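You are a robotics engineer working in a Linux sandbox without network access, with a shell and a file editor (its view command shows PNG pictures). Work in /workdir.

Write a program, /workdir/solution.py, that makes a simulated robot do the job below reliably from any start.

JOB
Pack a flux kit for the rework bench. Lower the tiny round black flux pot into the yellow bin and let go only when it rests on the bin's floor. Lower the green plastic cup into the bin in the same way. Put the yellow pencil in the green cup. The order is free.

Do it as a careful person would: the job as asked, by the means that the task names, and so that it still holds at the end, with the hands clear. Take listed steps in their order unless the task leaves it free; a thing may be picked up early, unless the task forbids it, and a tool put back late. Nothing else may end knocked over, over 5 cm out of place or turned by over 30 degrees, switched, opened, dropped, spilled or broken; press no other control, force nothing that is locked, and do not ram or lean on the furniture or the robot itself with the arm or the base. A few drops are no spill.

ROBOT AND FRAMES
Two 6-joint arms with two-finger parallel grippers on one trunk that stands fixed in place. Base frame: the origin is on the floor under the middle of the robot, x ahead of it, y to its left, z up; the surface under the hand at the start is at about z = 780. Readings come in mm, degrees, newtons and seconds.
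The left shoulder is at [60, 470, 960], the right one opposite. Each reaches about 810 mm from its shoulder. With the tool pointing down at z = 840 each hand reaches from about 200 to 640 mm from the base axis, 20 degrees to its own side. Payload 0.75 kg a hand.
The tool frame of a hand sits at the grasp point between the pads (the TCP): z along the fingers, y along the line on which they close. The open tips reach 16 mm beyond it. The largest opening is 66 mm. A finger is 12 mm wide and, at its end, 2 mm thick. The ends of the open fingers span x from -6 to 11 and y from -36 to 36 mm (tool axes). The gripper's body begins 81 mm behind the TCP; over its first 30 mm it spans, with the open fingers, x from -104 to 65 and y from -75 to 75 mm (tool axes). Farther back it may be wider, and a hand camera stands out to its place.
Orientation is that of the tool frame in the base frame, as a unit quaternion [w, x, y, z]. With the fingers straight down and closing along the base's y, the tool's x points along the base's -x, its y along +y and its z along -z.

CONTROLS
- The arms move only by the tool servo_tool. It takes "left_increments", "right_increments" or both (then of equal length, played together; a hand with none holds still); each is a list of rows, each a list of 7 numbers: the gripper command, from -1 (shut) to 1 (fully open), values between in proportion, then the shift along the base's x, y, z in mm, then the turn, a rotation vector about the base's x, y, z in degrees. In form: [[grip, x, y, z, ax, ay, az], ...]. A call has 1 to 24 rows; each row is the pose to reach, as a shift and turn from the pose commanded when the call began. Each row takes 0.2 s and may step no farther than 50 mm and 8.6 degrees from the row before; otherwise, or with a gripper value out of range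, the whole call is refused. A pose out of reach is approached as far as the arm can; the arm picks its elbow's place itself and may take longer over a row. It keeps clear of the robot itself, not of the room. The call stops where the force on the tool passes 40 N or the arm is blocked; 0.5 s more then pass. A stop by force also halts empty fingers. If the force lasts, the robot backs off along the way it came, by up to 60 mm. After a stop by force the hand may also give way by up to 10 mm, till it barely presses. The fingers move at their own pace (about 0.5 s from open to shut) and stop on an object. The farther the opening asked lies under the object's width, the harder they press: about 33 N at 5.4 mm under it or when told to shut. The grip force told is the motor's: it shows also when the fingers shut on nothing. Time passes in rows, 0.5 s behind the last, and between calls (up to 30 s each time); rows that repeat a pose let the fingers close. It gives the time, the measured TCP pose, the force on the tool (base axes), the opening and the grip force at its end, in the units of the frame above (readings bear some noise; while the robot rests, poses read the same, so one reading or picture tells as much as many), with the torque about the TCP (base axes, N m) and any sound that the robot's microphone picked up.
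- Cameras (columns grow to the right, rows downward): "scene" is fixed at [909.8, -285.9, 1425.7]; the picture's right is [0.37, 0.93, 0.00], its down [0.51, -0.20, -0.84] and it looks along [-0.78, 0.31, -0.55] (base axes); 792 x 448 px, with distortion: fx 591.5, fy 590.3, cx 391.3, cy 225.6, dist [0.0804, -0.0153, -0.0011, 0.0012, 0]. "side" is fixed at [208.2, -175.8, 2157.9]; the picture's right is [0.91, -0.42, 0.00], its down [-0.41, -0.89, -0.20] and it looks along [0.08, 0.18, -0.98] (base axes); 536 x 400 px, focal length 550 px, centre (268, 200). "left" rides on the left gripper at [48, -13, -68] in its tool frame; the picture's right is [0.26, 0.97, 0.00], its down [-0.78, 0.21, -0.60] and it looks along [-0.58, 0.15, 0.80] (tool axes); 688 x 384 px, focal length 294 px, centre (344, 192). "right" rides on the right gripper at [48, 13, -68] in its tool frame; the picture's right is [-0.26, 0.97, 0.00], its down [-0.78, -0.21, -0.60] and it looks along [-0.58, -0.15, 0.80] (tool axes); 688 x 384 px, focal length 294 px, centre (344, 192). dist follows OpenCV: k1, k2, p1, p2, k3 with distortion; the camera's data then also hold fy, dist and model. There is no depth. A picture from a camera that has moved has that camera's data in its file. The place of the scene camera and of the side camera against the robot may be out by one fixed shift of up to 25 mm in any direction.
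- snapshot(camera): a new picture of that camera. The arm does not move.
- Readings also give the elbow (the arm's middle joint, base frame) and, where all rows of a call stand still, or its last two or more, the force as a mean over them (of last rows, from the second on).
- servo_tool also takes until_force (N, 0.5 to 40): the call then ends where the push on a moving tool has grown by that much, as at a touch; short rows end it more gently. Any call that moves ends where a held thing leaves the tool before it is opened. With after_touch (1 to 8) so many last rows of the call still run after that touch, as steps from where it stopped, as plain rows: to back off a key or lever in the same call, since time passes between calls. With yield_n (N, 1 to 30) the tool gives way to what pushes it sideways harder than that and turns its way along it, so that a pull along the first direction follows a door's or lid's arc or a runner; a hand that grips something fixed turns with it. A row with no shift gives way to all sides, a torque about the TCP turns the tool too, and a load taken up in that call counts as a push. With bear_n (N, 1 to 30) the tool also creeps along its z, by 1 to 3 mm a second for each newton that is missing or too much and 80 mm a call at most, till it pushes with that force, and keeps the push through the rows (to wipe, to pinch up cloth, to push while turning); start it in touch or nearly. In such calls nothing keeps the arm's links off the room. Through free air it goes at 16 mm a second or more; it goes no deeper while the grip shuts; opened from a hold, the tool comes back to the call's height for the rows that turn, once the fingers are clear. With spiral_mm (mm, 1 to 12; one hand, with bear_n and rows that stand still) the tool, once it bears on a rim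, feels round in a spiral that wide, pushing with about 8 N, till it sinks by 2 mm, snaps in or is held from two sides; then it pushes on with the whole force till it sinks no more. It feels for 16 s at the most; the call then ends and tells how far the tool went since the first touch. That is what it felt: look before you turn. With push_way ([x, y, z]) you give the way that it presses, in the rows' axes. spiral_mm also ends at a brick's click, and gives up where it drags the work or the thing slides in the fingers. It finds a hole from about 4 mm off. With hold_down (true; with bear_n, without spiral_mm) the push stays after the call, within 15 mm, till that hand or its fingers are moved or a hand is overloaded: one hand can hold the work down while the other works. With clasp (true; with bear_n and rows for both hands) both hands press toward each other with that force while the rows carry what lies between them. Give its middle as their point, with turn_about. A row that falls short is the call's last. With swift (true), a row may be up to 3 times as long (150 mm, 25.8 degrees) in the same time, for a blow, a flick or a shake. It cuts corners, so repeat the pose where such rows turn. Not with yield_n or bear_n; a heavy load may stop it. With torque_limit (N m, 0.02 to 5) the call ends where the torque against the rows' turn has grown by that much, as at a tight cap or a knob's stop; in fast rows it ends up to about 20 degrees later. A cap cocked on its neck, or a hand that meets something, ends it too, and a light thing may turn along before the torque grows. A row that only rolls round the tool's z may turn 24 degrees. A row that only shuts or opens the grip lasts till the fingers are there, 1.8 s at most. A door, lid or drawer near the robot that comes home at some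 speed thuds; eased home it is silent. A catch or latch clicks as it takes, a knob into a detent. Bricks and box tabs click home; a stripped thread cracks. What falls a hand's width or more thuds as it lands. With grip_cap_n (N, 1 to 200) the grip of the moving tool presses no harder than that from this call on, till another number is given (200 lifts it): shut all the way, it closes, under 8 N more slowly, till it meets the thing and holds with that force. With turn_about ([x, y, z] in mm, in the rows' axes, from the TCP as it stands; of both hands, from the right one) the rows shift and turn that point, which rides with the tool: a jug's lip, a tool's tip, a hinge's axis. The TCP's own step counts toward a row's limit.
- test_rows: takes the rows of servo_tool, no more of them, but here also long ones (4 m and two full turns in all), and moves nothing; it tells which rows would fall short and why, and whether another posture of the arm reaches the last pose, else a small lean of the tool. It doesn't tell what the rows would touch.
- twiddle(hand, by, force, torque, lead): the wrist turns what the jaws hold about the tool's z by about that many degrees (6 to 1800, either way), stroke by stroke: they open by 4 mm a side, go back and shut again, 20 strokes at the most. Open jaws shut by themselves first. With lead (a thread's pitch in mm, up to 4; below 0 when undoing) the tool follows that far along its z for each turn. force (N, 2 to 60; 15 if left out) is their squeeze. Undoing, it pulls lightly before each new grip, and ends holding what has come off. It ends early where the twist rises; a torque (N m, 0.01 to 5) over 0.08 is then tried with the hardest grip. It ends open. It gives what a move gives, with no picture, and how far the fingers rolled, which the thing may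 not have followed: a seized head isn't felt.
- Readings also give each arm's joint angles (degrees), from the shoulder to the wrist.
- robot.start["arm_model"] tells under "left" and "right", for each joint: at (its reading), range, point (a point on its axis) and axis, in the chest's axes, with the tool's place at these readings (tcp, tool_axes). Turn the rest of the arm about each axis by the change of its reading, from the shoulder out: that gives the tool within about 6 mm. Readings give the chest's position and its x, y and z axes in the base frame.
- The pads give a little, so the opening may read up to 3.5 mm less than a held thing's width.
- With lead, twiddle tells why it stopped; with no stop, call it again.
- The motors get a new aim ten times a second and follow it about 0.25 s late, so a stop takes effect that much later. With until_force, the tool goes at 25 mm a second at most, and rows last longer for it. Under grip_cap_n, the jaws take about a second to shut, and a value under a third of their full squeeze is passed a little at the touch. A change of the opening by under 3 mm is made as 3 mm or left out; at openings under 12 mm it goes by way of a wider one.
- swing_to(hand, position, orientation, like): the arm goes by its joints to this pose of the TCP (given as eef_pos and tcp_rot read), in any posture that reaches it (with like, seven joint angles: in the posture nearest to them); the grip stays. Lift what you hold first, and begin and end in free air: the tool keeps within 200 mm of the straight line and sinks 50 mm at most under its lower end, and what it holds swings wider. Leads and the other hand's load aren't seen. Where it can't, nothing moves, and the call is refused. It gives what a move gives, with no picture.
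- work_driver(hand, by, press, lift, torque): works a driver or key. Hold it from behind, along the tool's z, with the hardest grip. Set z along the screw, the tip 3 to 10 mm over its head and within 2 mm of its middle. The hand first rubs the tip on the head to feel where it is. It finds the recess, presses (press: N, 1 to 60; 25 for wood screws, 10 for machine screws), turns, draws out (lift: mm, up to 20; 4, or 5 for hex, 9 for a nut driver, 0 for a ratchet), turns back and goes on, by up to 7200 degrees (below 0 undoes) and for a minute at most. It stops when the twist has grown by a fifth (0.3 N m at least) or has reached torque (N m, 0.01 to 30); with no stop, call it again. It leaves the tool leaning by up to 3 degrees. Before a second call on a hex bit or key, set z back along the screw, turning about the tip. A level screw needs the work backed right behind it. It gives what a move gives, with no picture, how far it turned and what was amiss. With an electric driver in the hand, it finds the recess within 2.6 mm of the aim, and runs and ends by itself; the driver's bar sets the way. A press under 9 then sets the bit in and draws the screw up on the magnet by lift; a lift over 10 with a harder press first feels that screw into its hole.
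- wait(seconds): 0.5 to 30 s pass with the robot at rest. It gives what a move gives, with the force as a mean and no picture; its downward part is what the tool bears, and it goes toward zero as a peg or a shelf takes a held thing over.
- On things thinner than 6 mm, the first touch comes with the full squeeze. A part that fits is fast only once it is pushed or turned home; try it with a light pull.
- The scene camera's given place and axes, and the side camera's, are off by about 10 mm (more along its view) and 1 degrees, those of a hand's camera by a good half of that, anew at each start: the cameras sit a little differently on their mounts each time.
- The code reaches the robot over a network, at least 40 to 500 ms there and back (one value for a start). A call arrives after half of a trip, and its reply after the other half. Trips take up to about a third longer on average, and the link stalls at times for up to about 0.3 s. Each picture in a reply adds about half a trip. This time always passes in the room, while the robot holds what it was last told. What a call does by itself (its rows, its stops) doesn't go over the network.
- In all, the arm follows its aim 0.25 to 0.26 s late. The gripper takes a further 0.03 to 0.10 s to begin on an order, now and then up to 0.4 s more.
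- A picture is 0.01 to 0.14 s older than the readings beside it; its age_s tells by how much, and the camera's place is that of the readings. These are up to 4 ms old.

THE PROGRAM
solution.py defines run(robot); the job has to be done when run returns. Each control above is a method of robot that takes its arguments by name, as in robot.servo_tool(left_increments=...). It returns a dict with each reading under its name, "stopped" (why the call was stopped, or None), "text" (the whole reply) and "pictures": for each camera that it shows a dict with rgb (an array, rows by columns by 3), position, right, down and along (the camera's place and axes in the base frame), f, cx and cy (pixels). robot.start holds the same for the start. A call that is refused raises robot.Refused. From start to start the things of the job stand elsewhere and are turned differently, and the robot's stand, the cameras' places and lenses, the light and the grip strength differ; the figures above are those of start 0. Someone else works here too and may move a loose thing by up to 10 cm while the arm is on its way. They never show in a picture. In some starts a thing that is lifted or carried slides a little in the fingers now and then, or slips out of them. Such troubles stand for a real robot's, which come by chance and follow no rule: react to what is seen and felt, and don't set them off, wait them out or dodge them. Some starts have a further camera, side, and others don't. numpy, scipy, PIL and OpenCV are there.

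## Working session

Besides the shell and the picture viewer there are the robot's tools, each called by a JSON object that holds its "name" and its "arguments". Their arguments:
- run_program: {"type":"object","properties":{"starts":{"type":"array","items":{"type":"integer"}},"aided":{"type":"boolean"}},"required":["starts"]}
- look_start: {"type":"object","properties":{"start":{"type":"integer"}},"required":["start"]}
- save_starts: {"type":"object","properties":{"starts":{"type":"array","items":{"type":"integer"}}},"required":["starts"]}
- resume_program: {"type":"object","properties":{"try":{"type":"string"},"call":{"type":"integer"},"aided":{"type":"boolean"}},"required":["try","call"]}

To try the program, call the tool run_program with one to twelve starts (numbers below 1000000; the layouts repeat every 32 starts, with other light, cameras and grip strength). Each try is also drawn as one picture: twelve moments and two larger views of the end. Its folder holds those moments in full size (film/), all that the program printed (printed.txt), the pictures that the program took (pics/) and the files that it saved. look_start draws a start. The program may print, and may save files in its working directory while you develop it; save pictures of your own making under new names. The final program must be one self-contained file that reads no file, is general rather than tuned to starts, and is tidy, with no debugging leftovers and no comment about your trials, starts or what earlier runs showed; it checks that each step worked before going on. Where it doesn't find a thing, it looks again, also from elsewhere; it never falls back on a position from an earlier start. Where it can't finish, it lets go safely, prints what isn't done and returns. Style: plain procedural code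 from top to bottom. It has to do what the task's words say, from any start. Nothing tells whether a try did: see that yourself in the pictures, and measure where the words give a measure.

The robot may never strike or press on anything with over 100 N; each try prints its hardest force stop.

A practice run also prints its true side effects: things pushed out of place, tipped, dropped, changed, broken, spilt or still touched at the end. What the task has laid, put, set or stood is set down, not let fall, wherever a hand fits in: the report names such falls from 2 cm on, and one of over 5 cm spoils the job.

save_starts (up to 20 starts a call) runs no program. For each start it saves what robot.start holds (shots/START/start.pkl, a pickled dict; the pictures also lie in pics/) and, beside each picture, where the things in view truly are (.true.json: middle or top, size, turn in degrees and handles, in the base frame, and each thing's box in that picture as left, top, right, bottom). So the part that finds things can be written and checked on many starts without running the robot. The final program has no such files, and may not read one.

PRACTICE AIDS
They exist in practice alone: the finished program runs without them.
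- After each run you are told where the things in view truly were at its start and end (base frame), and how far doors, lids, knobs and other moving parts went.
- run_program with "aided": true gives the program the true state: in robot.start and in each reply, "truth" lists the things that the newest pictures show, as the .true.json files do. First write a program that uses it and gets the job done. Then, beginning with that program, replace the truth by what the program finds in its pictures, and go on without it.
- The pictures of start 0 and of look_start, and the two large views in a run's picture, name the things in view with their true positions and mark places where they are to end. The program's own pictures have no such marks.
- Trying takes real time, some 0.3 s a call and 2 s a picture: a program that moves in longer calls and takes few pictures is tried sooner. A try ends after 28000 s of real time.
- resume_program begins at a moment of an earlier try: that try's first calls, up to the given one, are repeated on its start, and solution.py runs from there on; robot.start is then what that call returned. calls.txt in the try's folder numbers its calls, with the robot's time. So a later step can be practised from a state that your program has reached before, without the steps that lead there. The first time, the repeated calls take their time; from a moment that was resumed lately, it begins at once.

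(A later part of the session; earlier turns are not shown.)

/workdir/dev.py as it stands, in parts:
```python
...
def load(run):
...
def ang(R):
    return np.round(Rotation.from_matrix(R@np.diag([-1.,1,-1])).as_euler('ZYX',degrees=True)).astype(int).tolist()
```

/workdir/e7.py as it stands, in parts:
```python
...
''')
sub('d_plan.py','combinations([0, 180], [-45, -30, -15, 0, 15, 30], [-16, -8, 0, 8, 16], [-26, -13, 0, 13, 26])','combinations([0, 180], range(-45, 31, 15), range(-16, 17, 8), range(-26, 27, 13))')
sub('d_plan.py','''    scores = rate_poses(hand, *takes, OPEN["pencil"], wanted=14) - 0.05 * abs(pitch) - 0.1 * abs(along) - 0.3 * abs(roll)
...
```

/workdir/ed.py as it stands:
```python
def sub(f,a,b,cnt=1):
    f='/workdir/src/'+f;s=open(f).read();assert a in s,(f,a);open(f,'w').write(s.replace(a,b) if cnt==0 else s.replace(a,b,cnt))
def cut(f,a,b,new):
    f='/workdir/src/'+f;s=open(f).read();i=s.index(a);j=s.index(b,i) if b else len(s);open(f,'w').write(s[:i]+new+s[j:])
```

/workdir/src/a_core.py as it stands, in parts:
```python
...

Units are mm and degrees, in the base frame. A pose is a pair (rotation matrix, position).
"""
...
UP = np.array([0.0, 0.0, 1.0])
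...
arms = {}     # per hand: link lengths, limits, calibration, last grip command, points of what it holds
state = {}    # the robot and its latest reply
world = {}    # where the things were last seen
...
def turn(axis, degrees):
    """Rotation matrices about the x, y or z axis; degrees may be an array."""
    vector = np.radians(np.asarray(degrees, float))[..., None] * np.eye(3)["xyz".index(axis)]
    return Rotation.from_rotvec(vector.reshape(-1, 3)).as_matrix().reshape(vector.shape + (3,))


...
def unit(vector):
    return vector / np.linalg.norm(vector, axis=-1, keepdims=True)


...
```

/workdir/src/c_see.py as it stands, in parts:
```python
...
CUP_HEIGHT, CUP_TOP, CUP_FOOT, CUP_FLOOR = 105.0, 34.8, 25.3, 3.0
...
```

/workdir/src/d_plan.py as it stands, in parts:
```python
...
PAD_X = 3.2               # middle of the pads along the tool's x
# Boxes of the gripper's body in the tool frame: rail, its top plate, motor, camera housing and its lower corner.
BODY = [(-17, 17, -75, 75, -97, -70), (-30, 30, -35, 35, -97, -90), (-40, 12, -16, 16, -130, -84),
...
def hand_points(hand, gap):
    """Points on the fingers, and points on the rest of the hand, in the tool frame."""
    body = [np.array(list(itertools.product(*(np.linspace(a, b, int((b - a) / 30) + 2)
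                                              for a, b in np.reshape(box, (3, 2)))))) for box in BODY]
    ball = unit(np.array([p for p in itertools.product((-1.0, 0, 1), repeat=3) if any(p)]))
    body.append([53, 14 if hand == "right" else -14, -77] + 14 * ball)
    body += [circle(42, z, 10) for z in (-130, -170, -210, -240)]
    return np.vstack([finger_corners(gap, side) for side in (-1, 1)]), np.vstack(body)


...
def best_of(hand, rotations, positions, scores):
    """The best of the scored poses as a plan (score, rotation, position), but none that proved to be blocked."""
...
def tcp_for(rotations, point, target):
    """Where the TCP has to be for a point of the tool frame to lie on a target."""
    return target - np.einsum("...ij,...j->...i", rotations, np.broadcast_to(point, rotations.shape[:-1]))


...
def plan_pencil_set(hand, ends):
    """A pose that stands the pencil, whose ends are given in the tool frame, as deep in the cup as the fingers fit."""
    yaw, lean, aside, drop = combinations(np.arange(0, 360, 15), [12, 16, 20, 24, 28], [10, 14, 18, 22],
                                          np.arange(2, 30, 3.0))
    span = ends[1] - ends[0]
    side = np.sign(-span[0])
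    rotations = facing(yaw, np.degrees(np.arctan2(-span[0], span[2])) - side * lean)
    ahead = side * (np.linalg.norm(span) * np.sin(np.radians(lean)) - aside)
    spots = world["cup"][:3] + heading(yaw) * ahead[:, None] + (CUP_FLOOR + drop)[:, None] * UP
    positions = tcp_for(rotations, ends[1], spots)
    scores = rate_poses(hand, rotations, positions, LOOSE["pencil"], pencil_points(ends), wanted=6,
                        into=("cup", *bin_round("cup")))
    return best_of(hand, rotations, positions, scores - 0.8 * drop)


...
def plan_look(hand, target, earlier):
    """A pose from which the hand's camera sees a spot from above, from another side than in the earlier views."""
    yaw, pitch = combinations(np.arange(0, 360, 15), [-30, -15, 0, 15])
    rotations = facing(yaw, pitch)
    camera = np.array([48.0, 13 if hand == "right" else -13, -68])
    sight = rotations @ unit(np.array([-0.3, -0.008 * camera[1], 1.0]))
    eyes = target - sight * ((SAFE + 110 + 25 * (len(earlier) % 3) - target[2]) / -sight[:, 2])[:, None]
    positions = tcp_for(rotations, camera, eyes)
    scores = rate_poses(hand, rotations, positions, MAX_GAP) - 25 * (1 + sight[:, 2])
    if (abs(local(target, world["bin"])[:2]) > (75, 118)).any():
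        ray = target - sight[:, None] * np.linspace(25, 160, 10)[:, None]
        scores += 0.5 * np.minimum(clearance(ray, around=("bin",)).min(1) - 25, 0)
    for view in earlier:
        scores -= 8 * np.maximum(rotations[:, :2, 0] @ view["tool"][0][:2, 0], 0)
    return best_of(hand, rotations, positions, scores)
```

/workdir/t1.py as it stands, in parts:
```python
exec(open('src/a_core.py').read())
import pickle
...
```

```bash
cd /workdir && python - <<'EOF'
from ed import *
sub('d_plan.py','''    """A pose that stands the pencil, whose ends are given in the tool frame, as deep in the cup as the fingers fit."""''','''    """A pose that stands the pencil, whose ends are given in the tool frame, as deep in the cup as the fingers fit.
    From a cup's height above it, the fingers must not hide the cup's rim from the camera."""''')
sub('d_plan.py','''    return best_of(hand, rotations, positions, scores - 0.8 * drop)''','''    sight = np.einsum("ni,nij->nj", world["cup"][:3] - positions, rotations) - CAMERA[hand]
    hidden = np.maximum(-0.58 - sight[:, 0] / sight[:, 2], 0)
    return best_of(hand, rotations, positions, scores - 0.8 * drop - 80 * hidden)''')
sub('d_plan.py','''    camera = np.array([48.0, 13 if hand == "right" else -13, -68])
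    sight = rotations @ unit(np.array([-0.3, -0.008 * camera[1], 1.0]))''','''    sight = rotations @ unit(np.array([-0.3, -0.008 * CAMERA[hand][1], 1.0]))''')
sub('d_plan.py','tcp_for(rotations, camera, eyes)','tcp_for(rotations, CAMERA[hand], eyes)')
sub('d_plan.py','''# Boxes of the gripper's''','''CAMERA = {"right": np.array([48.0, 13, -68]), "left": np.array([48.0, -13, -68])}       # in the tool frame
# Boxes of the gripper's''')
sub('d_plan.py','''[53, 14 if hand == "right" else -14, -77] + 14 * ball''','''CAMERA[hand] + [5, 0, -9] + 15 * ball''')
EOF
awk 'length>120{print FILENAME": "FNR}' src/*.py
cat > t64.py <<'EOF'
from dev import *
import os
for run in sys.argv[1:]:
    E=pickle.load(open('runs/'+run+'/end.pkl','rb'));N=E['notes'];arms.update(E['arms']);state.update(clutter=E['clutter'],blocked=[])
    n=[n for n in N if n['f']=='plan_pencil_set'][0];world.update(n['world'])
    for a in (None,-8,5):
        ends=np.array(n['a'][1])
        if a is not None:
            g=ends[0]+10*unit(ends[1]-ends[0]);cur=np.degrees(np.arctan2(*(ends[1]-ends[0])[[0,2]]));ends=g+(ends-g)@turn('y',a-cur).T
        sc,R,p=plan_pencil_set(n['a'][0],ends);cup=world['cup']
        s=(cup[:3]+(CUP_HEIGHT-108)*UP-p)@R-[48,0,-68];d=R@(ends[1]-ends[0]);tip=p+R@ends[1]
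        print(run,round(s[0]/s[2],2),round(np.degrees(np.arctan2(*(ends[1]-ends[0])[[0,2]]))),'lean',round(np.degrees(np.arccos(-d[2]/np.linalg.norm(d)))),'drop',round(tip[2]-cup[2]-3),'score',round(sc,1),'tip off',np.linalg.norm(tip[:2]-cup[:2]).round(),ang(R))
EOF
python t64.py 023_start103 020_start51 022_start100 021_start71 020_start40 023_start69
```

```text
023_start103 -0.58 -50 lean 24 drop 23 score 9.4 tip off 16.0 [-150, 26, 0]
023_start103 -0.26 -8 lean 12 drop 5 score 22.1 tip off 7.0 [-120, -4, 0]
023_start103 -0.25 5 lean 12 drop 20 score 9.7 tip off 7.0 [60, 7, 0]
020_start51 -0.57 -46 lean 24 drop 17 score 14.2 tip off 12.0 [180, 22, 0]
020_start51 -0.27 -8 lean 12 drop 2 score 19.7 tip off 7.0 [-45, -4, 0]
020_start51 -0.26 5 lean 12 drop 20 score 11.8 tip off 7.0 [165, 7, 0]
022_start100 -0.56 -45 lean 24 drop 20 score 11.9 tip off 12.0 [-150, 21, 0]
022_start100 -0.26 -8 lean 12 drop 5 score 22.3 tip off 7.0 [-45, -4, 0]
022_start100 -0.25 5 lean 12 drop 20 score 8.7 tip off 7.0 [90, 7, 0]
021_start71 -0.58 -50 lean 24 drop 23 score 9.6 tip off 16.0 [-150, 26, 0]
021_start71 -0.26 -8 lean 12 drop 5 score 23.3 tip off 7.0 [15, -4, 0]
021_start71 -0.24 5 lean 12 drop 23 score 8.3 tip off 7.0 [60, 7, 0]
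020_start40 -0.57 -40 lean 16 drop 17 score 10.3 tip off 5.0 [105, 24, 0]
020_start40 -0.16 -8 lean 24 drop 29 score -3.4 tip off 12.0 [-60, -16, 0]
020_start40 -0.31 5 lean 20 drop 29 score -7.4 tip off 14.0 [135, 15, 0]
023_start69 0.04 50 lean 24 drop 20 score 9.8 tip off 12.0 [-120, -26, 0]
023_start69 -0.28 -8 lean 12 drop 23 score 9.6 tip off 7.0 [-60, -4, 0]
023_start69 -0.31 5 lean 12 drop 14 score 16.7 tip off 7.0 [75, 7, 0]
```

```bash
cd /workdir && python - <<'EOF'
from ed import *
sub('a_core.py','''Units are mm and degrees''','''Both hand cameras survey the table; these views calibrate the arms and show where the things are. Each thing is
looked at again from close by before it is gripped, the pot and the cup are let go only when they are felt to rest
on the bin's floor, and every step is checked in a picture and tried again if it did not work.

Units are mm and degrees''')
EOF
./build.sh final && cat build.sh && awk 'length>120{print FILENAME": "FNR}' solution.py; python -m pyflakes solution.py 2>&1 | head; grep -n -i -E "debug|pickle|open\(|truth|trial|start [0-9]|print\(" solution.py; wc -l solution.py; python - <<'EOF'
import ast,re,collections
s=open('/workdir/solution.py').read();t=ast.parse(s)
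names=[n.name for n in t.body if isinstance(n,ast.FunctionDef)]+[x.id for n in t.body if isinstance(n,ast.Assign) for x in ast.walk(n.targets[0]) if isinstance(x,ast.Name)]
used=collections.Counter(x.id for x in ast.walk(t) if isinstance(x,ast.Name) and isinstance(x.ctx,ast.Load))
print('unused',[n for n in names if not used[n]],'dups',[n for n,c in collections.Counter(names).items() if c>1])
EOF
grep -n '#' solution.py | grep -v -- '-----' | cut -c1-150
```

```text
#!/bin/sh
cd /workdir; cat src/*.py > solution.py; [ "$1" = final ] || cat devtail.py >> solution.py; python -c "import solution"
python3.13: No module named pyflakes
1373:    print("Not done: " + "; ".join(undone) if undone else "The flux kit is packed.")
1373 solution.py
unused ['run'] dups []
19:JOINTS = [0, 1, 3, 4, 5, 6]          # the six real joints among the seven that are read
25:arms = {}     # per hand: link lengths, limits, calibration, last grip command, points of what it holds
26:state = {}    # the robot and its latest reply
27:world = {}    # where the things were last seen
127:# Cross-sections of a finger: z along the tool, its span in x, inner and outer face from the pad plane.
131:# Points on the outline of a fingertip as its camera sees it: x, distance from the pad plane, z.
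314:# Walls of the bin in its own frame (x0, x1, y0, y1, z0, z1); its low front lies towards -y.
323:MAP = np.array([[150.0, -640.0], [760.0, 640.0]])     # the part of the table that the hands work over
324:PALE = 4.8                # log brightness that paper and mats pass, and the pot does not
363:                         "ground": np.maximum(warm, np.minimum(3 * (light - PALE), 0.7)),      # wood, bin, paper or mat
487:    likely = np.array([4, 10, 4, 5, 1.5, 5, 4, 4, 4])       # it turns most easily about the closing line
638:SAFE = TABLE + 160        # whatever stays above this clears all things on the near part of the table
639:OPEN = {"pot": 46.0, "pencil": 34.0, "cup": 36.0}       # finger gaps for going round each thing
640:LOOSE = {"pot": 36.0, "pencil": 15.0, "cup": 24.0}      # and for letting it go
641:PAD_X = 3.2               # middle of the pads along the tool's x
642:CAMERA = {"right": np.array([48.0, 13, -68]), "left": np.array([48.0, -13, -68])}       # in the tool frame
643:# Boxes of the gripper's body in the tool frame: rail, its top plate, motor, camera housing and its lower corner.
903:HELD = {"pot": (14.0, 24.0), "pencil": (3.0, 9.5), "cup": (0.7, 12.0)}      # finger gaps that each thing leaves
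904:SQUEEZE = {"pot": 200, "pencil": 12, "cup": 200}       # caps on the grip force; a hard grip would flip the pencil away
1041:PARK = (280, -470, 1120, 80, -35, 0)      # out of the other arm's way, with the bin in sight
1148:        state["alarm"] += 0.05      # it was a false alarm, which must not hold the job up again and again
1309:        state["put"].add("pencil")      # even if it slips out on the way, it may end up in the cup
1364:        for _ in range(2):      # the second round checks the cup's load and makes up for what is still open
```

```bash
cd /workdir && cp -r src bak/src_final1 && cp solution.py bak/solution_final1.py
```

```text
(no output)
```

{"name": "run_program", "arguments": {"starts": [20,21,22,23,24,25,26,27,28,29,30,31], "aided": false}}

```text
start 20: the program ran to its end; ended at 504 s after 343 calls; force stops 2, the hardest at 40 N; side effects: none; picture: runs/024_start20/film.png
truly, at the start (base frame, mm): flux pot middle [488.0, -291.0, 789.0], turned 169.0 degrees; parts bin middle [419.0, -73.0, 843.0], turned 81.0 degrees; plastic cup middle [516.0, 209.0, 833.0], turned 109.0 degrees; pencil middle [523.0, 277.0, 784.0], turned -172.0 degrees; glue box middle [420.0, -368.0, 789.0], turned -90.0 degrees
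truly, at the end (base frame, mm): flux pot middle [409.0, -120.0, 793.0], turned -23.0 degrees; parts bin middle [419.0, -73.0, 843.0], turned 81.0 degrees; plastic cup middle [458.0, -72.0, 837.0], turned 172.0 degrees; pencil middle [458.0, -71.0, 824.0], turned -111.0 degrees; glue box middle [420.0, -368.0, 789.0], turned -90.0 degrees
truly, parts that move: top gift box lid turns from 0 (shut) to 150 (open) degrees: -0 at the start, -0 to -0 on the way, -0 at the end; middle gift box lid turns from 0 (shut) to 150 (open) degrees: -0 at the start, -0 to -0 on the way, -0 at the end; test jig power switch slides from 0 (shut) to 12 (open) mm: 0 at the start, 0 to 0 on the way, 0 at the end; test jig erase button slides from 0 (shut) to 2 (open) mm: -0 at the start, -0 to -0 on the way, -0 at the end; test jig test button slides from 0 (shut) to 2 (open) mm: -0 at the start, -0 to -0 on the way, -0 at the end; test jig flash button slides from 0 (shut) to 2 (open) mm: -0 at the start, -0 to -0 on the way, -0 at the end; test jig clamp turns from 0 (shut) to 100 (open) degrees: -0 at the start, -0 to -0 on the way, -0 at the end; first part of the stud strap turns from -40 (shut) to 40 (open) degrees: -0.3 at the start, -0.3 to -0.3 on the way, -0.3 at the end
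The flux kit is packed.

start 21: the program ran to its end; ended at 594 s after 350 calls; force stops 0; side effects: none; picture: runs/024_start21/film.png
truly, at the start (base frame, mm): flux pot middle [415.0, -415.0, 789.0], turned 120.0 degrees; parts bin middle [391.0, -99.0, 843.0], turned 173.0 degrees; plastic cup middle [454.0, 156.0, 833.0], turned -33.0 degrees; pencil middle [349.0, 266.0, 784.0], turned 143.0 degrees; build list middle [560.0, -57.0, 780.0], its own corners [[518.0, 55.0, 780.0], [489.0, -153.0, 780.0], [603.0, -169.0, 780.0], [632.0, 39.0, 780.0]], 100% lying open
truly, at the end (base frame, mm): flux pot middle [432.0, -110.0, 793.0], turned 1.0 degrees; parts bin middle [391.0, -99.0, 843.0], turned 173.0 degrees; plastic cup middle [374.0, -85.0, 837.0], turned -5.0 degrees; pencil middle [372.0, -81.0, 824.0], turned -150.0 degrees; glue box middle [320.0, -468.0, 789.0], turned -90.0 degrees; circuit board middle [535.0, -505.0, 790.0], turned -55.0 degrees; circuit board middle [540.0, -450.0, 790.0], turned -90.0 degrees; open watch head middle [535.0, -505.0, 789.0], turned -90.0 degrees; open watch head middle [540.0, -450.0, 789.0], turned -90.0 degrees; case back middle [530.0, -570.0, 785.0], turned -90.0 degrees; smudged case back middle [530.0, -618.0, 785.0], turned -90.0 degrees
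truly, parts that move: test jig power switch slides from 0 (shut) to 12 (open) mm: 0 at the start, 0 to 0 on the way, 0 at the end; test jig flash button slides from 0 (shut) to 2 (open) mm: -0 at the start, -0 to -0 on the way, -0 at the end; top gift box lid turns from 0 (shut) to 150 (open) degrees: -0 at the start, -0 to -0 on the way, -0 at the end; middle gift box lid turns from 0 (shut) to 150 (open) degrees: -0 at the start, -0 to -0 on the way, -0 at the end; bottom gift box lid turns from 0 (shut) to 150 (open) degrees: -0 at the start, -0 to -0 on the way, -0 at the end; first part of the holed strap turns from -40 (shut) to 40 (open) degrees: 0.3 at the start, 0.3 to 0.3 on the way, 0.3 at the end; first part of the stud strap turns from -40 (shut) to 40 (open) degrees: -0.3 at the start, -0.3 to -0.3 on the way, -0.3 at the end; test jig test button slides from 0 (shut) to 2 (open) mm: -0 at the start, -0 to -0 on the way, -0 at the end
The flux kit is packed.

start 22: the program ran to its end; ended at 434 s after 265 calls; force stops 0; side effects: none; picture: runs/024_start22/film.png
truly, at the start (base frame, mm): flux pot middle [414.0, -447.0, 789.0], turned -119.0 degrees; parts bin middle [374.0, -168.0, 843.0], turned 53.0 degrees; plastic cup middle [454.0, 109.0, 833.0], turned 63.0 degrees; pencil middle [343.0, 294.0, 784.0], turned -166.0 degrees; glue box middle [370.0, -468.0, 789.0], turned -90.0 degrees; build list middle [610.0, -57.0, 780.0], its own corners [[568.0, 55.0, 780.0], [539.0, -153.0, 780.0], [653.0, -169.0, 780.0], [682.0, 39.0, 780.0]], 100% lying open
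truly, at the end (base frame, mm): flux pot middle [410.0, -147.0, 793.0], turned 169.0 degrees; parts bin middle [374.0, -168.0, 843.0], turned 53.0 degrees; plastic cup middle [330.0, -135.0, 837.0], turned 173.0 degrees; pencil middle [331.0, -138.0, 824.0], turned -179.0 degrees; glue box middle [370.0, -468.0, 789.0], turned -90.0 degrees; circuit board middle [585.0, -505.0, 790.0], turned -55.0 degrees
truly, parts that move: top gift box lid turns from 0 (shut) to 150 (open) degrees: -0 at the start, -0 to -0 on the way, -0 at the end; middle gift box lid turns from 0 (shut) to 150 (open) degrees: -0 at the start, -0 to -0 on the way, -0 at the end; bottom gift box lid turns from 0 (shut) to 150 (open) degrees: -0 at the start, -0 to -0 on the way, -0 at the end; test jig power switch slides from 0 (shut) to 12 (open) mm: 0 at the start, 0 to 0 on the way, 0 at the end; test jig flash button slides from 0 (shut) to 2 (open) mm: -0 at the start, -0 to -0 on the way, -0 at the end; test jig test button slides from 0 (shut) to 2 (open) mm: -0 at the start, -0 to -0 on the way, -0 at the end; test jig erase button slides from 0 (shut) to 2 (open) mm: -0 at the start, -0 to -0 on the way, -0 at the end; test jig clamp turns from 0 (shut) to 100 (open) degrees: -0 at the start, -0 to -0 on the way, -0 at the end
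The flux kit is packed.

start 23: the program ran to its end; ended at 693 s after 388 calls; force stops 0; side effects: none; picture: runs/024_start23/film.png
truly, at the start (base frame, mm): flux pot middle [564.0, -353.0, 789.0], turned -35.0 degrees; parts bin middle [422.0, -139.0, 843.0], turned -137.0 degrees; plastic cup middle [511.0, 145.0, 833.0], turned -143.0 degrees; pencil middle [354.0, 231.0, 784.0], turned 61.0 degrees; glue box middle [420.0, -418.0, 789.0], turned -90.0 degrees
truly, at the end (base frame, mm): flux pot middle [564.0, -353.0, 789.0], turned -35.0 degrees; parts bin middle [422.0, -139.0, 843.0], turned -137.0 degrees; plastic cup middle [445.0, -177.0, 837.0], turned -179.0 degrees; pencil middle [444.0, -177.0, 824.0], turned 77.0 degrees; glue box middle [420.0, -418.0, 789.0], turned -90.0 degrees
truly, parts that move: top gift box lid turns from 0 (shut) to 150 (open) degrees: -0 at the start, -0 to -0 on the way, -0 at the end; middle gift box lid turns from 0 (shut) to 150 (open) degrees: -0 at the start, -0 to -0 on the way, -0 at the end; test jig power switch slides from 0 (shut) to 12 (open) mm: 0 at the start, 0 to 0 on the way, 0 at the end; test jig flash button slides from 0 (shut) to 2 (open) mm: -0 at the start, -0 to -0 on the way, -0 at the end; test jig test button slides from 0 (shut) to 2 (open) mm: -0 at the start, -0 to -0 on the way, -0 at the end; test jig erase button slides from 0 (shut) to 2 (open) mm: -0 at the start, -0 to -0 on the way, -0 at the end; test jig clamp turns from 0 (shut) to 100 (open) degrees: -0 at the start, -0 to -0 on the way, -0 at the end; first part of the stud strap turns from -40 (shut) to 40 (open) degrees: -0.3 at the start, -0.3 to -0.3 on the way, -0.3 at the end
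Not done: the flux pot is not seen lowered into the bin

start 24: the program ran to its end; ended at 431 s after 283 calls; force stops 0; side effects: none; picture: runs/024_start24/film.png
truly, at the start (base frame, mm): flux pot middle [358.0, -281.0, 789.0], turned -88.0 degrees; parts bin middle [372.0, -99.0, 843.0], turned -34.0 degrees; plastic cup middle [426.0, 156.0, 833.0], turned 96.0 degrees; pencil middle [359.0, 318.0, 784.0], turned 62.0 degrees; glue box middle [370.0, -418.0, 789.0], turned -90.0 degrees
truly, at the end (base frame, mm): flux pot middle [418.0, -60.0, 793.0], turned 104.0 degrees; parts bin middle [392.0, -21.0, 843.0], turned -32.0 degrees; plastic cup middle [387.0, -20.0, 837.0], turned 125.0 degrees; pencil middle [386.0, -21.0, 824.0], turned 100.0 degrees; glue box middle [370.0, -418.0, 789.0], turned -90.0 degrees
truly, parts that move: test jig power switch slides from 0 (shut) to 12 (open) mm: 0 at the start, 0 to 0 on the way, 0 at the end; top gift box lid turns from 0 (shut) to 150 (open) degrees: -0 at the start, -0 to -0 on the way, -0 at the end; middle gift box lid turns from 0 (shut) to 150 (open) degrees: -0 at the start, -0 to -0 on the way, -0 at the end; bottom gift box lid turns from 0 (shut) to 150 (open) degrees: -0 at the start, -0 to -0 on the way, -0 at the end; test jig test button slides from 0 (shut) to 2 (open) mm: -0 at the start, -0 to -0 on the way, -0 at the end; test jig erase button slides from 0 (shut) to 2 (open) mm: -0 at the start, -0 to -0 on the way, -0 at the end; test jig flash button slides from 0 (shut) to 2 (open) mm: -0 at the start, -0 to -0 on the way, -0 at the end; test jig clamp turns from 0 (shut) to 100 (open) degrees: -0 at the start, -0 to -0 on the way, -0 at the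 end
The flux kit is packed.

start 25: the program ran to its end; ended at 391 s after 273 calls; force stops 0; side effects: none; picture: runs/024_start25/film.png
truly, at the start (base frame, mm): flux pot middle [416.0, -256.0, 789.0], turned 123.0 degrees; parts bin middle [388.0, -18.0, 843.0], turned -100.0 degrees; plastic cup middle [326.0, 195.0, 833.0], turned -112.0 degrees; pencil middle [515.0, 249.0, 784.0], turned 52.0 degrees; test jig power switch middle [595.0, 391.0, 827.0], slid to 0.0 (shut 0.0, open 12.0); test jig erase button middle [634.0, 341.0, 821.0], slid to -0.0 (shut 0.0, open 2.0); test jig test button middle [634.0, 385.0, 821.0], slid to -0.0 (shut 0.0, open 2.0); test jig flash button middle [634.0, 429.0, 821.0], slid to -0.0 (shut 0.0, open 2.0)
truly, at the end (base frame, mm): flux pot middle [399.0, 24.0, 793.0], turned 73.0 degrees; parts bin middle [388.0, -18.0, 843.0], turned -100.0 degrees; plastic cup middle [337.0, -24.0, 837.0], turned -101.0 degrees; pencil middle [335.0, -18.0, 824.0], turned -148.0 degrees; glue box middle [370.0, -418.0, 789.0], turned -90.0 degrees
truly, parts that move: test jig power switch slides from 0 (shut) to 12 (open) mm: 0 at the start, 0 to 0 on the way, 0 at the end; test jig erase button slides from 0 (shut) to 2 (open) mm: -0 at the start, -0 to -0 on the way, -0 at the end; test jig test button slides from 0 (shut) to 2 (open) mm: -0 at the start, -0 to -0 on the way, -0 at the end; test jig flash button slides from 0 (shut) to 2 (open) mm: -0 at the start, -0 to -0 on the way, -0 at the end; top gift box lid turns from 0 (shut) to 150 (open) degrees: -0 at the start, -0 to -0 on the way, -0 at the end; middle gift box lid turns from 0 (shut) to 150 (open) degrees: -0 at the start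, -0 to -0 on the way, -0 at the end; bottom gift box lid turns from 0 (shut) to 150 (open) degrees: -0 at the start, -0 to -0 on the way, -0 at the end; charger power switch slides from 0 (shut) to 12 (open) mm: 0 at the start, 0 to 0 on the way, 0 at the end
The flux kit is packed.

start 26: the program ran to its end; ended at 814 s after 503 calls; force stops 0; side effects: none; picture: runs/024_start26/film.png
truly, at the start (base frame, mm): flux pot middle [372.0, -380.0, 789.0], turned -169.0 degrees; parts bin middle [400.0, -64.0, 843.0], turned 176.0 degrees; plastic cup middle [262.0, 64.0, 833.0], turned 101.0 degrees; pencil middle [444.0, 247.0, 784.0], turned 136.0 degrees; build list middle [560.0, -7.0, 780.0], its own corners [[518.0, 105.0, 780.0], [489.0, -103.0, 780.0], [603.0, -119.0, 780.0], [632.0, 89.0, 780.0]], 100% lying open; glue box middle [320.0, -418.0, 789.0], turned -90.0 degrees
truly, at the end (base frame, mm): flux pot middle [446.0, -74.0, 793.0], turned 78.0 degrees; parts bin middle [400.0, -64.0, 843.0], turned 176.0 degrees; plastic cup middle [390.0, -41.0, 837.0], turned 115.0 degrees; pencil middle [391.0, -42.0, 824.0], turned -167.0 degrees; glue box middle [320.0, -418.0, 789.0], turned -90.0 degrees; test jig power switch middle [545.0, 391.0, 827.0], slid to 0.0 (shut 0.0, open 12.0); circuit board middle [535.0, -455.0, 790.0], turned -55.0 degrees; open watch head middle [535.0, -455.0, 789.0], turned -90.0 degrees; case back middle [530.0, -520.0, 785.0], turned -90.0 degrees; circuit board middle [540.0, -400.0, 790.0], turned -90.0 degrees; open watch head middle [540.0, -400.0, 789.0], turned -90.0 degrees; smudged case back middle [530.0, -568.0, 785.0], turned -90.0 degrees; test jig flash button middle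 [584.0, 429.0, 821.0], slid to -0.0 (shut 0.0, open 2.0); test jig test button middle [584.0, 385.0, 821.0], slid to -0.0 (shut 0.0, open 2.0)
truly, parts that move: test jig power switch slides from 0 (shut) to 12 (open) mm: 0 at the start, 0 to 0 on the way, 0 at the end; test jig flash button slides from 0 (shut) to 2 (open) mm: -0 at the start, -0 to -0 on the way, -0 at the end; test jig test button slides from 0 (shut) to 2 (open) mm: -0 at the start, -0 to -0 on the way, -0 at the end; test jig erase button slides from 0 (shut) to 2 (open) mm: -0 at the start, -0 to -0 on the way, -0 at the end; top gift box lid turns from 0 (shut) to 150 (open) degrees: -0 at the start, -0 to -0 on the way, -0 at the end; middle gift box lid turns from 0 (shut) to 150 (open) degrees: -0 at the start, -0 to -0 on the way, -0 at the end; bottom gift box lid turns from 0 (shut) to 150 (open) degrees: -0 at the start, -0 to -0 on the way, -0 at the end; first part of the holed strap turns from -40 (shut) to 40 (open) degrees: 0.3 at the start, 0.3 to 0.3 on the way, 0.3 at the end
The flux kit is packed.

start 27: the program ran to its end; ended at 438 s after 290 calls; force stops 0; side effects: none; picture: runs/024_start27/film.png
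truly, at the start (base frame, mm): flux pot middle [486.0, -260.0, 789.0], turned 75.0 degrees; parts bin middle [422.0, -67.0, 843.0], turned 178.0 degrees; plastic cup middle [352.0, 152.0, 833.0], turned 37.0 degrees; pencil middle [491.0, 322.0, 784.0], turned 95.0 degrees; glue box middle [370.0, -418.0, 789.0], turned -90.0 degrees
truly, at the end (base frame, mm): flux pot middle [465.0, -73.0, 793.0], turned -21.0 degrees; parts bin middle [422.0, -67.0, 843.0], turned 178.0 degrees; plastic cup middle [434.0, -7.0, 837.0], turned 83.0 degrees; pencil middle [433.0, -8.0, 824.0], turned 82.0 degrees; glue box middle [370.0, -418.0, 789.0], turned -90.0 degrees; test jig power switch middle [595.0, 391.0, 827.0], slid to 0.0 (shut 0.0, open 12.0)
truly, parts that move: test jig power switch slides from 0 (shut) to 12 (open) mm: 0 at the start, 0 to 0 on the way, 0 at the end; top gift box lid turns from 0 (shut) to 150 (open) degrees: -0 at the start, -0 to -0 on the way, -0 at the end; middle gift box lid turns from 0 (shut) to 150 (open) degrees: -0 at the start, -0 to -0 on the way, -0 at the end; bottom gift box lid turns from 0 (shut) to 150 (open) degrees: -0 at the start, -0 to -0 on the way, -0 at the end; test jig test button slides from 0 (shut) to 2 (open) mm: -0 at the start, -0 to -0 on the way, -0 at the end; test jig erase button slides from 0 (shut) to 2 (open) mm: -0 at the start, -0 to -0 on the way, -0 at the end; test jig flash button slides from 0 (shut) to 2 (open) mm: -0 at the start, -0 to -0 on the way, -0 at the end; test jig clamp turns from 0 (shut) to 100 (open) degrees: -0 at the start, -0 to -0 on the way, -0 at the end
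The flux kit is packed.

start 28: the program ran to its end; ended at 548 s after 337 calls; force stops 0; side effects: none; picture: runs/024_start28/film.png
truly, at the start (base frame, mm): flux pot middle [356.0, -249.0, 789.0], turned 10.0 degrees; parts bin middle [345.0, -80.0, 843.0], turned 128.0 degrees; plastic cup middle [288.0, 203.0, 833.0], turned -131.0 degrees; pencil middle [376.0, 296.0, 784.0], turned -19.0 degrees; test jig power switch middle [545.0, 441.0, 827.0], slid to 0.0 (shut 0.0, open 12.0); test jig erase button middle [584.0, 391.0, 821.0], slid to -0.0 (shut 0.0, open 2.0); test jig test button middle [584.0, 435.0, 821.0], slid to -0.0 (shut 0.0, open 2.0); glue box middle [320.0, -368.0, 789.0], turned -90.0 degrees; build list middle [560.0, 43.0, 780.0], its own corners [[518.0, 155.0, 780.0], [489.0, -53.0, 780.0], [603.0, -69.0, 780.0], [632.0, 139.0, 780.0]], 100% lying open; test jig flash button middle [584.0, 479.0, 821.0], slid to -0.0 (shut 0.0, open 2.0); wristwatch middle [671.0, 148.0, 802.0], turned -90.0 degrees; test jig middle [615.0, 435.0, 809.0], turned -90.0 degrees
truly, at the end (base frame, mm): flux pot middle [368.0, -118.0, 793.0], turned 174.0 degrees; parts bin middle [345.0, -80.0, 843.0], turned 128.0 degrees; plastic cup middle [340.0, -73.0, 837.0], turned -75.0 degrees; pencil middle [334.0, -78.0, 825.0], turned -43.0 degrees; glue box middle [320.0, -368.0, 789.0], turned -90.0 degrees; test jig power switch middle [545.0, 441.0, 827.0], slid to 0.0 (shut 0.0, open 12.0); case back middle [530.0, -470.0, 785.0], turned -90.0 degrees; smudged case back middle [530.0, -518.0, 785.0], turned -90.0 degrees; circuit board middle [535.0, -405.0, 790.0], turned -55.0 degrees; open watch head middle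 [535.0, -405.0, 789.0], turned -90.0 degrees; circuit board middle [540.0, -350.0, 790.0], turned -90.0 degrees; open watch head middle [540.0, -350.0, 789.0], turned -90.0 degrees; test jig flash button middle [584.0, 479.0, 821.0], slid to -0.0 (shut 0.0, open 2.0); test jig test button middle [584.0, 435.0, 821.0], slid to -0.0 (shut 0.0, open 2.0); test jig erase button middle [584.0, 391.0, 821.0], slid to -0.0 (shut 0.0, open 2.0)
truly, parts that move: test jig power switch slides from 0 (shut) to 12 (open) mm: 0 at the start, 0 to 0 on the way, 0 at the end; test jig erase button slides from 0 (shut) to 2 (open) mm: -0 at the start, -0 to -0 on the way, -0 at the end; test jig test button slides from 0 (shut) to 2 (open) mm: -0 at the start, -0 to -0 on the way, -0 at the end; test jig flash button slides from 0 (shut) to 2 (open) mm: -0 at the start, -0 to -0 on the way, -0 at the end; top gift box lid turns from 0 (shut) to 150 (open) degrees: -0 at the start, -0 to -0 on the way, -0 at the end; middle gift box lid turns from 0 (shut) to 150 (open) degrees: -0 at the start, -0 to -0 on the way, -0 at the end; bottom gift box lid turns from 0 (shut) to 150 (open) degrees: -0 at the start, -0 to -0 on the way, -0 at the end; test jig clamp turns from 0 (shut) to 100 (open) degrees: -0 at the start, -0 to -0 on the way, -0 at the end
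The flux kit is packed.

start 29: the program ran to its end; ended at 454 s after 291 calls; force stops 0; side effects: none; picture: runs/024_start29/film.png
truly, at the start (base frame, mm): flux pot middle [393.0, -283.0, 789.0], turned 153.0 degrees; parts bin middle [413.0, -95.0, 843.0], turned -84.0 degrees; plastic cup middle [367.0, 99.0, 833.0], turned 141.0 degrees; pencil middle [498.0, 191.0, 784.0], turned 54.0 degrees; glue box middle [370.0, -418.0, 789.0], turned -90.0 degrees
truly, at the end (base frame, mm): flux pot middle [420.0, -137.0, 793.0], turned -74.0 degrees; parts bin middle [413.0, -95.0, 843.0], turned -84.0 degrees; plastic cup middle [454.0, -80.0, 837.0], turned 95.0 degrees; pencil middle [456.0, -84.0, 826.0], turned -30.0 degrees; glue box middle [370.0, -418.0, 789.0], turned -90.0 degrees; test jig power switch middle [595.0, 391.0, 827.0], slid to 0.0 (shut 0.0, open 12.0)
truly, parts that move: test jig power switch slides from 0 (shut) to 12 (open) mm: 0 at the start, 0 to 0 on the way, 0 at the end; top gift box lid turns from 0 (shut) to 150 (open) degrees: -0 at the start, -0 to -0 on the way, -0 at the end; middle gift box lid turns from 0 (shut) to 150 (open) degrees: -0 at the start, -0 to -0 on the way, -0 at the end; bottom gift box lid turns from 0 (shut) to 150 (open) degrees: -0 at the start, -0 to -0 on the way, -0 at the end; test jig test button slides from 0 (shut) to 2 (open) mm: -0 at the start, -0 to -0 on the way, -0 at the end; test jig erase button slides from 0 (shut) to 2 (open) mm: -0 at the start, -0 to -0 on the way, -0 at the end; test jig flash button slides from 0 (shut) to 2 (open) mm: -0 at the start, -0 to -0 on the way, -0 at the end; test jig clamp turns from 0 (shut) to 100 (open)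 degrees: -0 at the start, -0 to -0 on the way, -0 at the end
The flux kit is packed.

start 30: the program ran to its end; ended at 549 s after 357 calls; force stops 0; side effects: none; picture: runs/024_start30/film.png
truly, at the start (base frame, mm): flux pot middle [513.0, -250.0, 789.0], turned 63.0 degrees; parts bin middle [429.0, -84.0, 843.0], turned 171.0 degrees; plastic cup middle [358.0, 239.0, 833.0], turned -116.0 degrees; pencil middle [455.0, 261.0, 784.0], turned -116.0 degrees; test jig power switch middle [595.0, 391.0, 827.0], slid to 0.0 (shut 0.0, open 12.0)
truly, at the end (base frame, mm): flux pot middle [451.0, -191.0, 793.0], turned -114.0 degrees; parts bin middle [413.0, -182.0, 843.0], turned 171.0 degrees; plastic cup middle [431.0, -128.0, 837.0], turned 55.0 degrees; pencil middle [433.0, -129.0, 824.0], turned -140.0 degrees; glue box middle [370.0, -418.0, 789.0], turned -90.0 degrees; test jig power switch middle [595.0, 391.0, 827.0], slid to 0.0 (shut 0.0, open 12.0)
truly, parts that move: test jig power switch slides from 0 (shut) to 12 (open) mm: 0 at the start, 0 to 0 on the way, 0 at the end; top gift box lid turns from 0 (shut) to 150 (open) degrees: -0 at the start, -0 to -0 on the way, -0 at the end; middle gift box lid turns from 0 (shut) to 150 (open) degrees: -0 at the start, -0 to -0 on the way, -0 at the end; bottom gift box lid turns from 0 (shut) to 150 (open) degrees: -0 at the start, -0 to -0 on the way, -0 at the end; test jig test button slides from 0 (shut) to 2 (open) mm: -0 at the start, -0 to -0 on the way, -0 at the end; test jig erase button slides from 0 (shut) to 2 (open) mm: -0 at the start, -0 to -0 on the way, -0 at the end; test jig flash button slides from 0 (shut) to 2 (open) mm: -0 at the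 start, -0 to -0 on the way, -0 at the end; test jig clamp turns from 0 (shut) to 100 (open) degrees: -0 at the start, -0 to -0 on the way, -0 at the end
The flux kit is packed.

start 31: the program ran to its end; ended at 402 s after 286 calls; force stops 0; side effects: none; picture: runs/024_start31/film.png
truly, at the start (base frame, mm): flux pot middle [308.0, -249.0, 789.0], turned 160.0 degrees; parts bin middle [432.0, -77.0, 843.0], turned 163.0 degrees; plastic cup middle [403.0, 216.0, 833.0], turned 111.0 degrees; pencil middle [308.0, 256.0, 784.0], turned 74.0 degrees
truly, at the end (base frame, mm): flux pot middle [470.0, -92.0, 793.0], turned 27.0 degrees; parts bin middle [432.0, -77.0, 843.0], turned 163.0 degrees; plastic cup middle [424.0, -78.0, 837.0], turned 151.0 degrees; pencil middle [425.0, -77.0, 824.0], turned -109.0 degrees; glue box middle [370.0, -418.0, 789.0], turned -90.0 degrees; circuit board middle [585.0, -455.0, 790.0], turned -55.0 degrees
truly, parts that move: test jig power switch slides from 0 (shut) to 12 (open) mm: 0 at the start, 0 to 0 on the way, 0 at the end; top gift box lid turns from 0 (shut) to 150 (open) degrees: -0 at the start, -0 to -0 on the way, -0 at the end; middle gift box lid turns from 0 (shut) to 150 (open) degrees: -0 at the start, -0 to -0 on the way, -0 at the end; bottom gift box lid turns from 0 (shut) to 150 (open) degrees: -0 at the start, -0 to -0 on the way, -0 at the end; test jig test button slides from 0 (shut) to 2 (open) mm: -0 at the start, -0 to -0 on the way, -0 at the end; test jig erase button slides from 0 (shut) to 2 (open) mm: -0 at the start, -0 to -0 on the way, -0 at the end; test jig flash button slides from 0 (shut) to 2 (open) mm: -0 at the start, -0 to -0 on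 the way, -0 at the end; test jig clamp turns from 0 (shut) to 100 (open) degrees: -0 at the start, -0 to -0 on the way, -0 at the end
The flux kit is packed.
```

View /workdir/runs/024_start23/film.png

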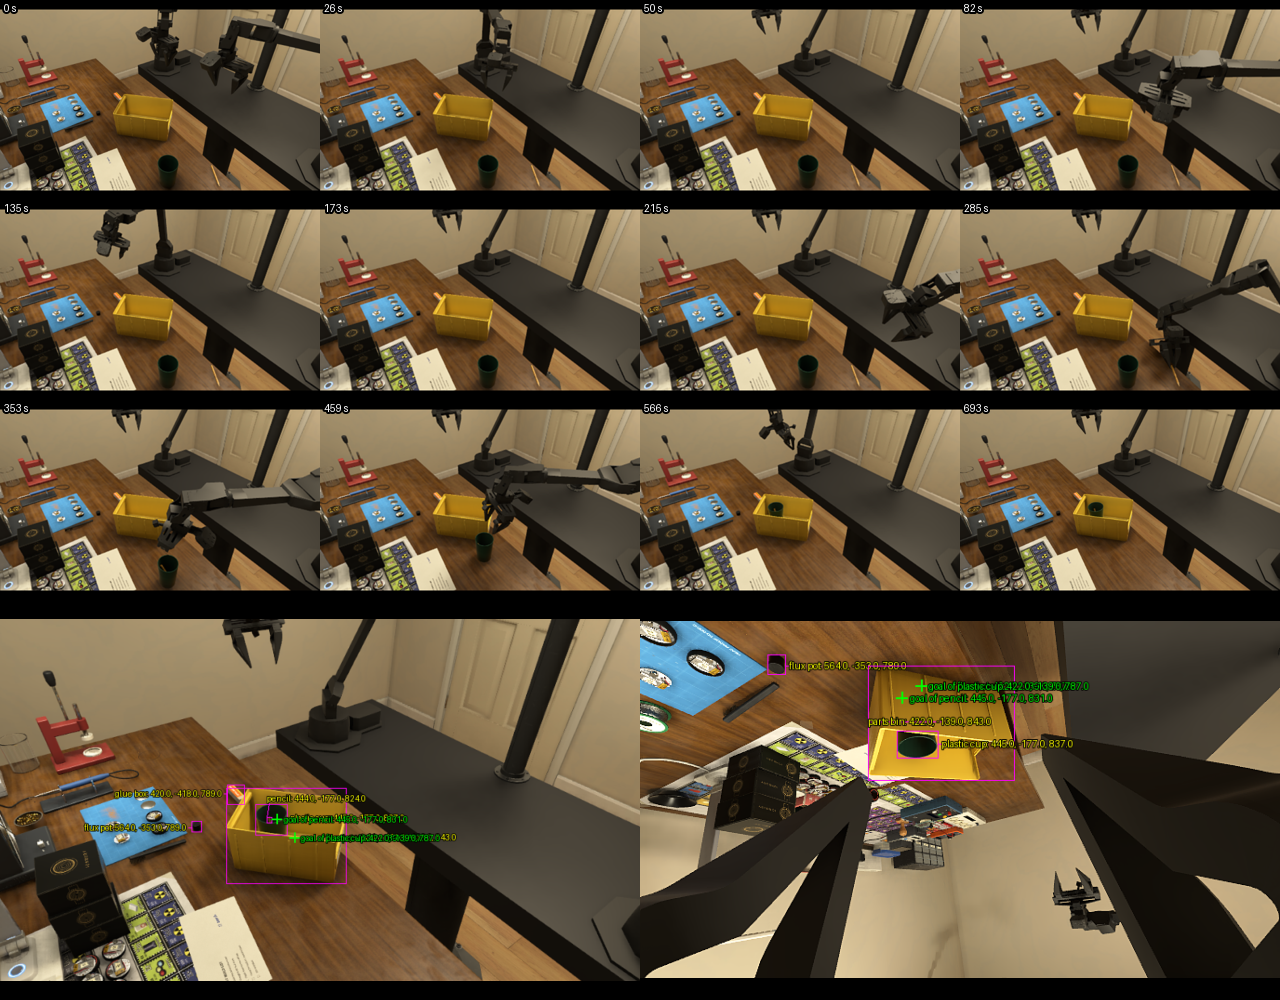

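```bash
cd /workdir; ls runs/024_start23 runs/024_start23/pics | head -30; head -5 runs/024_start23/calls.txt | cut -c1-250; grep -n -i -E "stop|thud|heard|left the tool" runs/024_start*/calls.txt | cut -c1-260
```

```text
runs/024_start23:
calls.txt
film
film.png
pics
printed.txt
solution.py

runs/024_start23/pics:
000_left.json
000_left.png
000_right.json
000_right.png
000_scene.json
000_scene.png
000_side.json
000_side.png
005_right.json
005_right.png
009_right.json
009_right.png
013_right.json
013_right.png
016_right.json
016_right.png
020_right.json
020_right.png
024_right.json
024_right.png
027_right.json
1 4.2 s servo_tool
2 6.7 s servo_tool
3 8.0 s wait
4 8.3 s snapshot
5 10.8 s servo_tool
```

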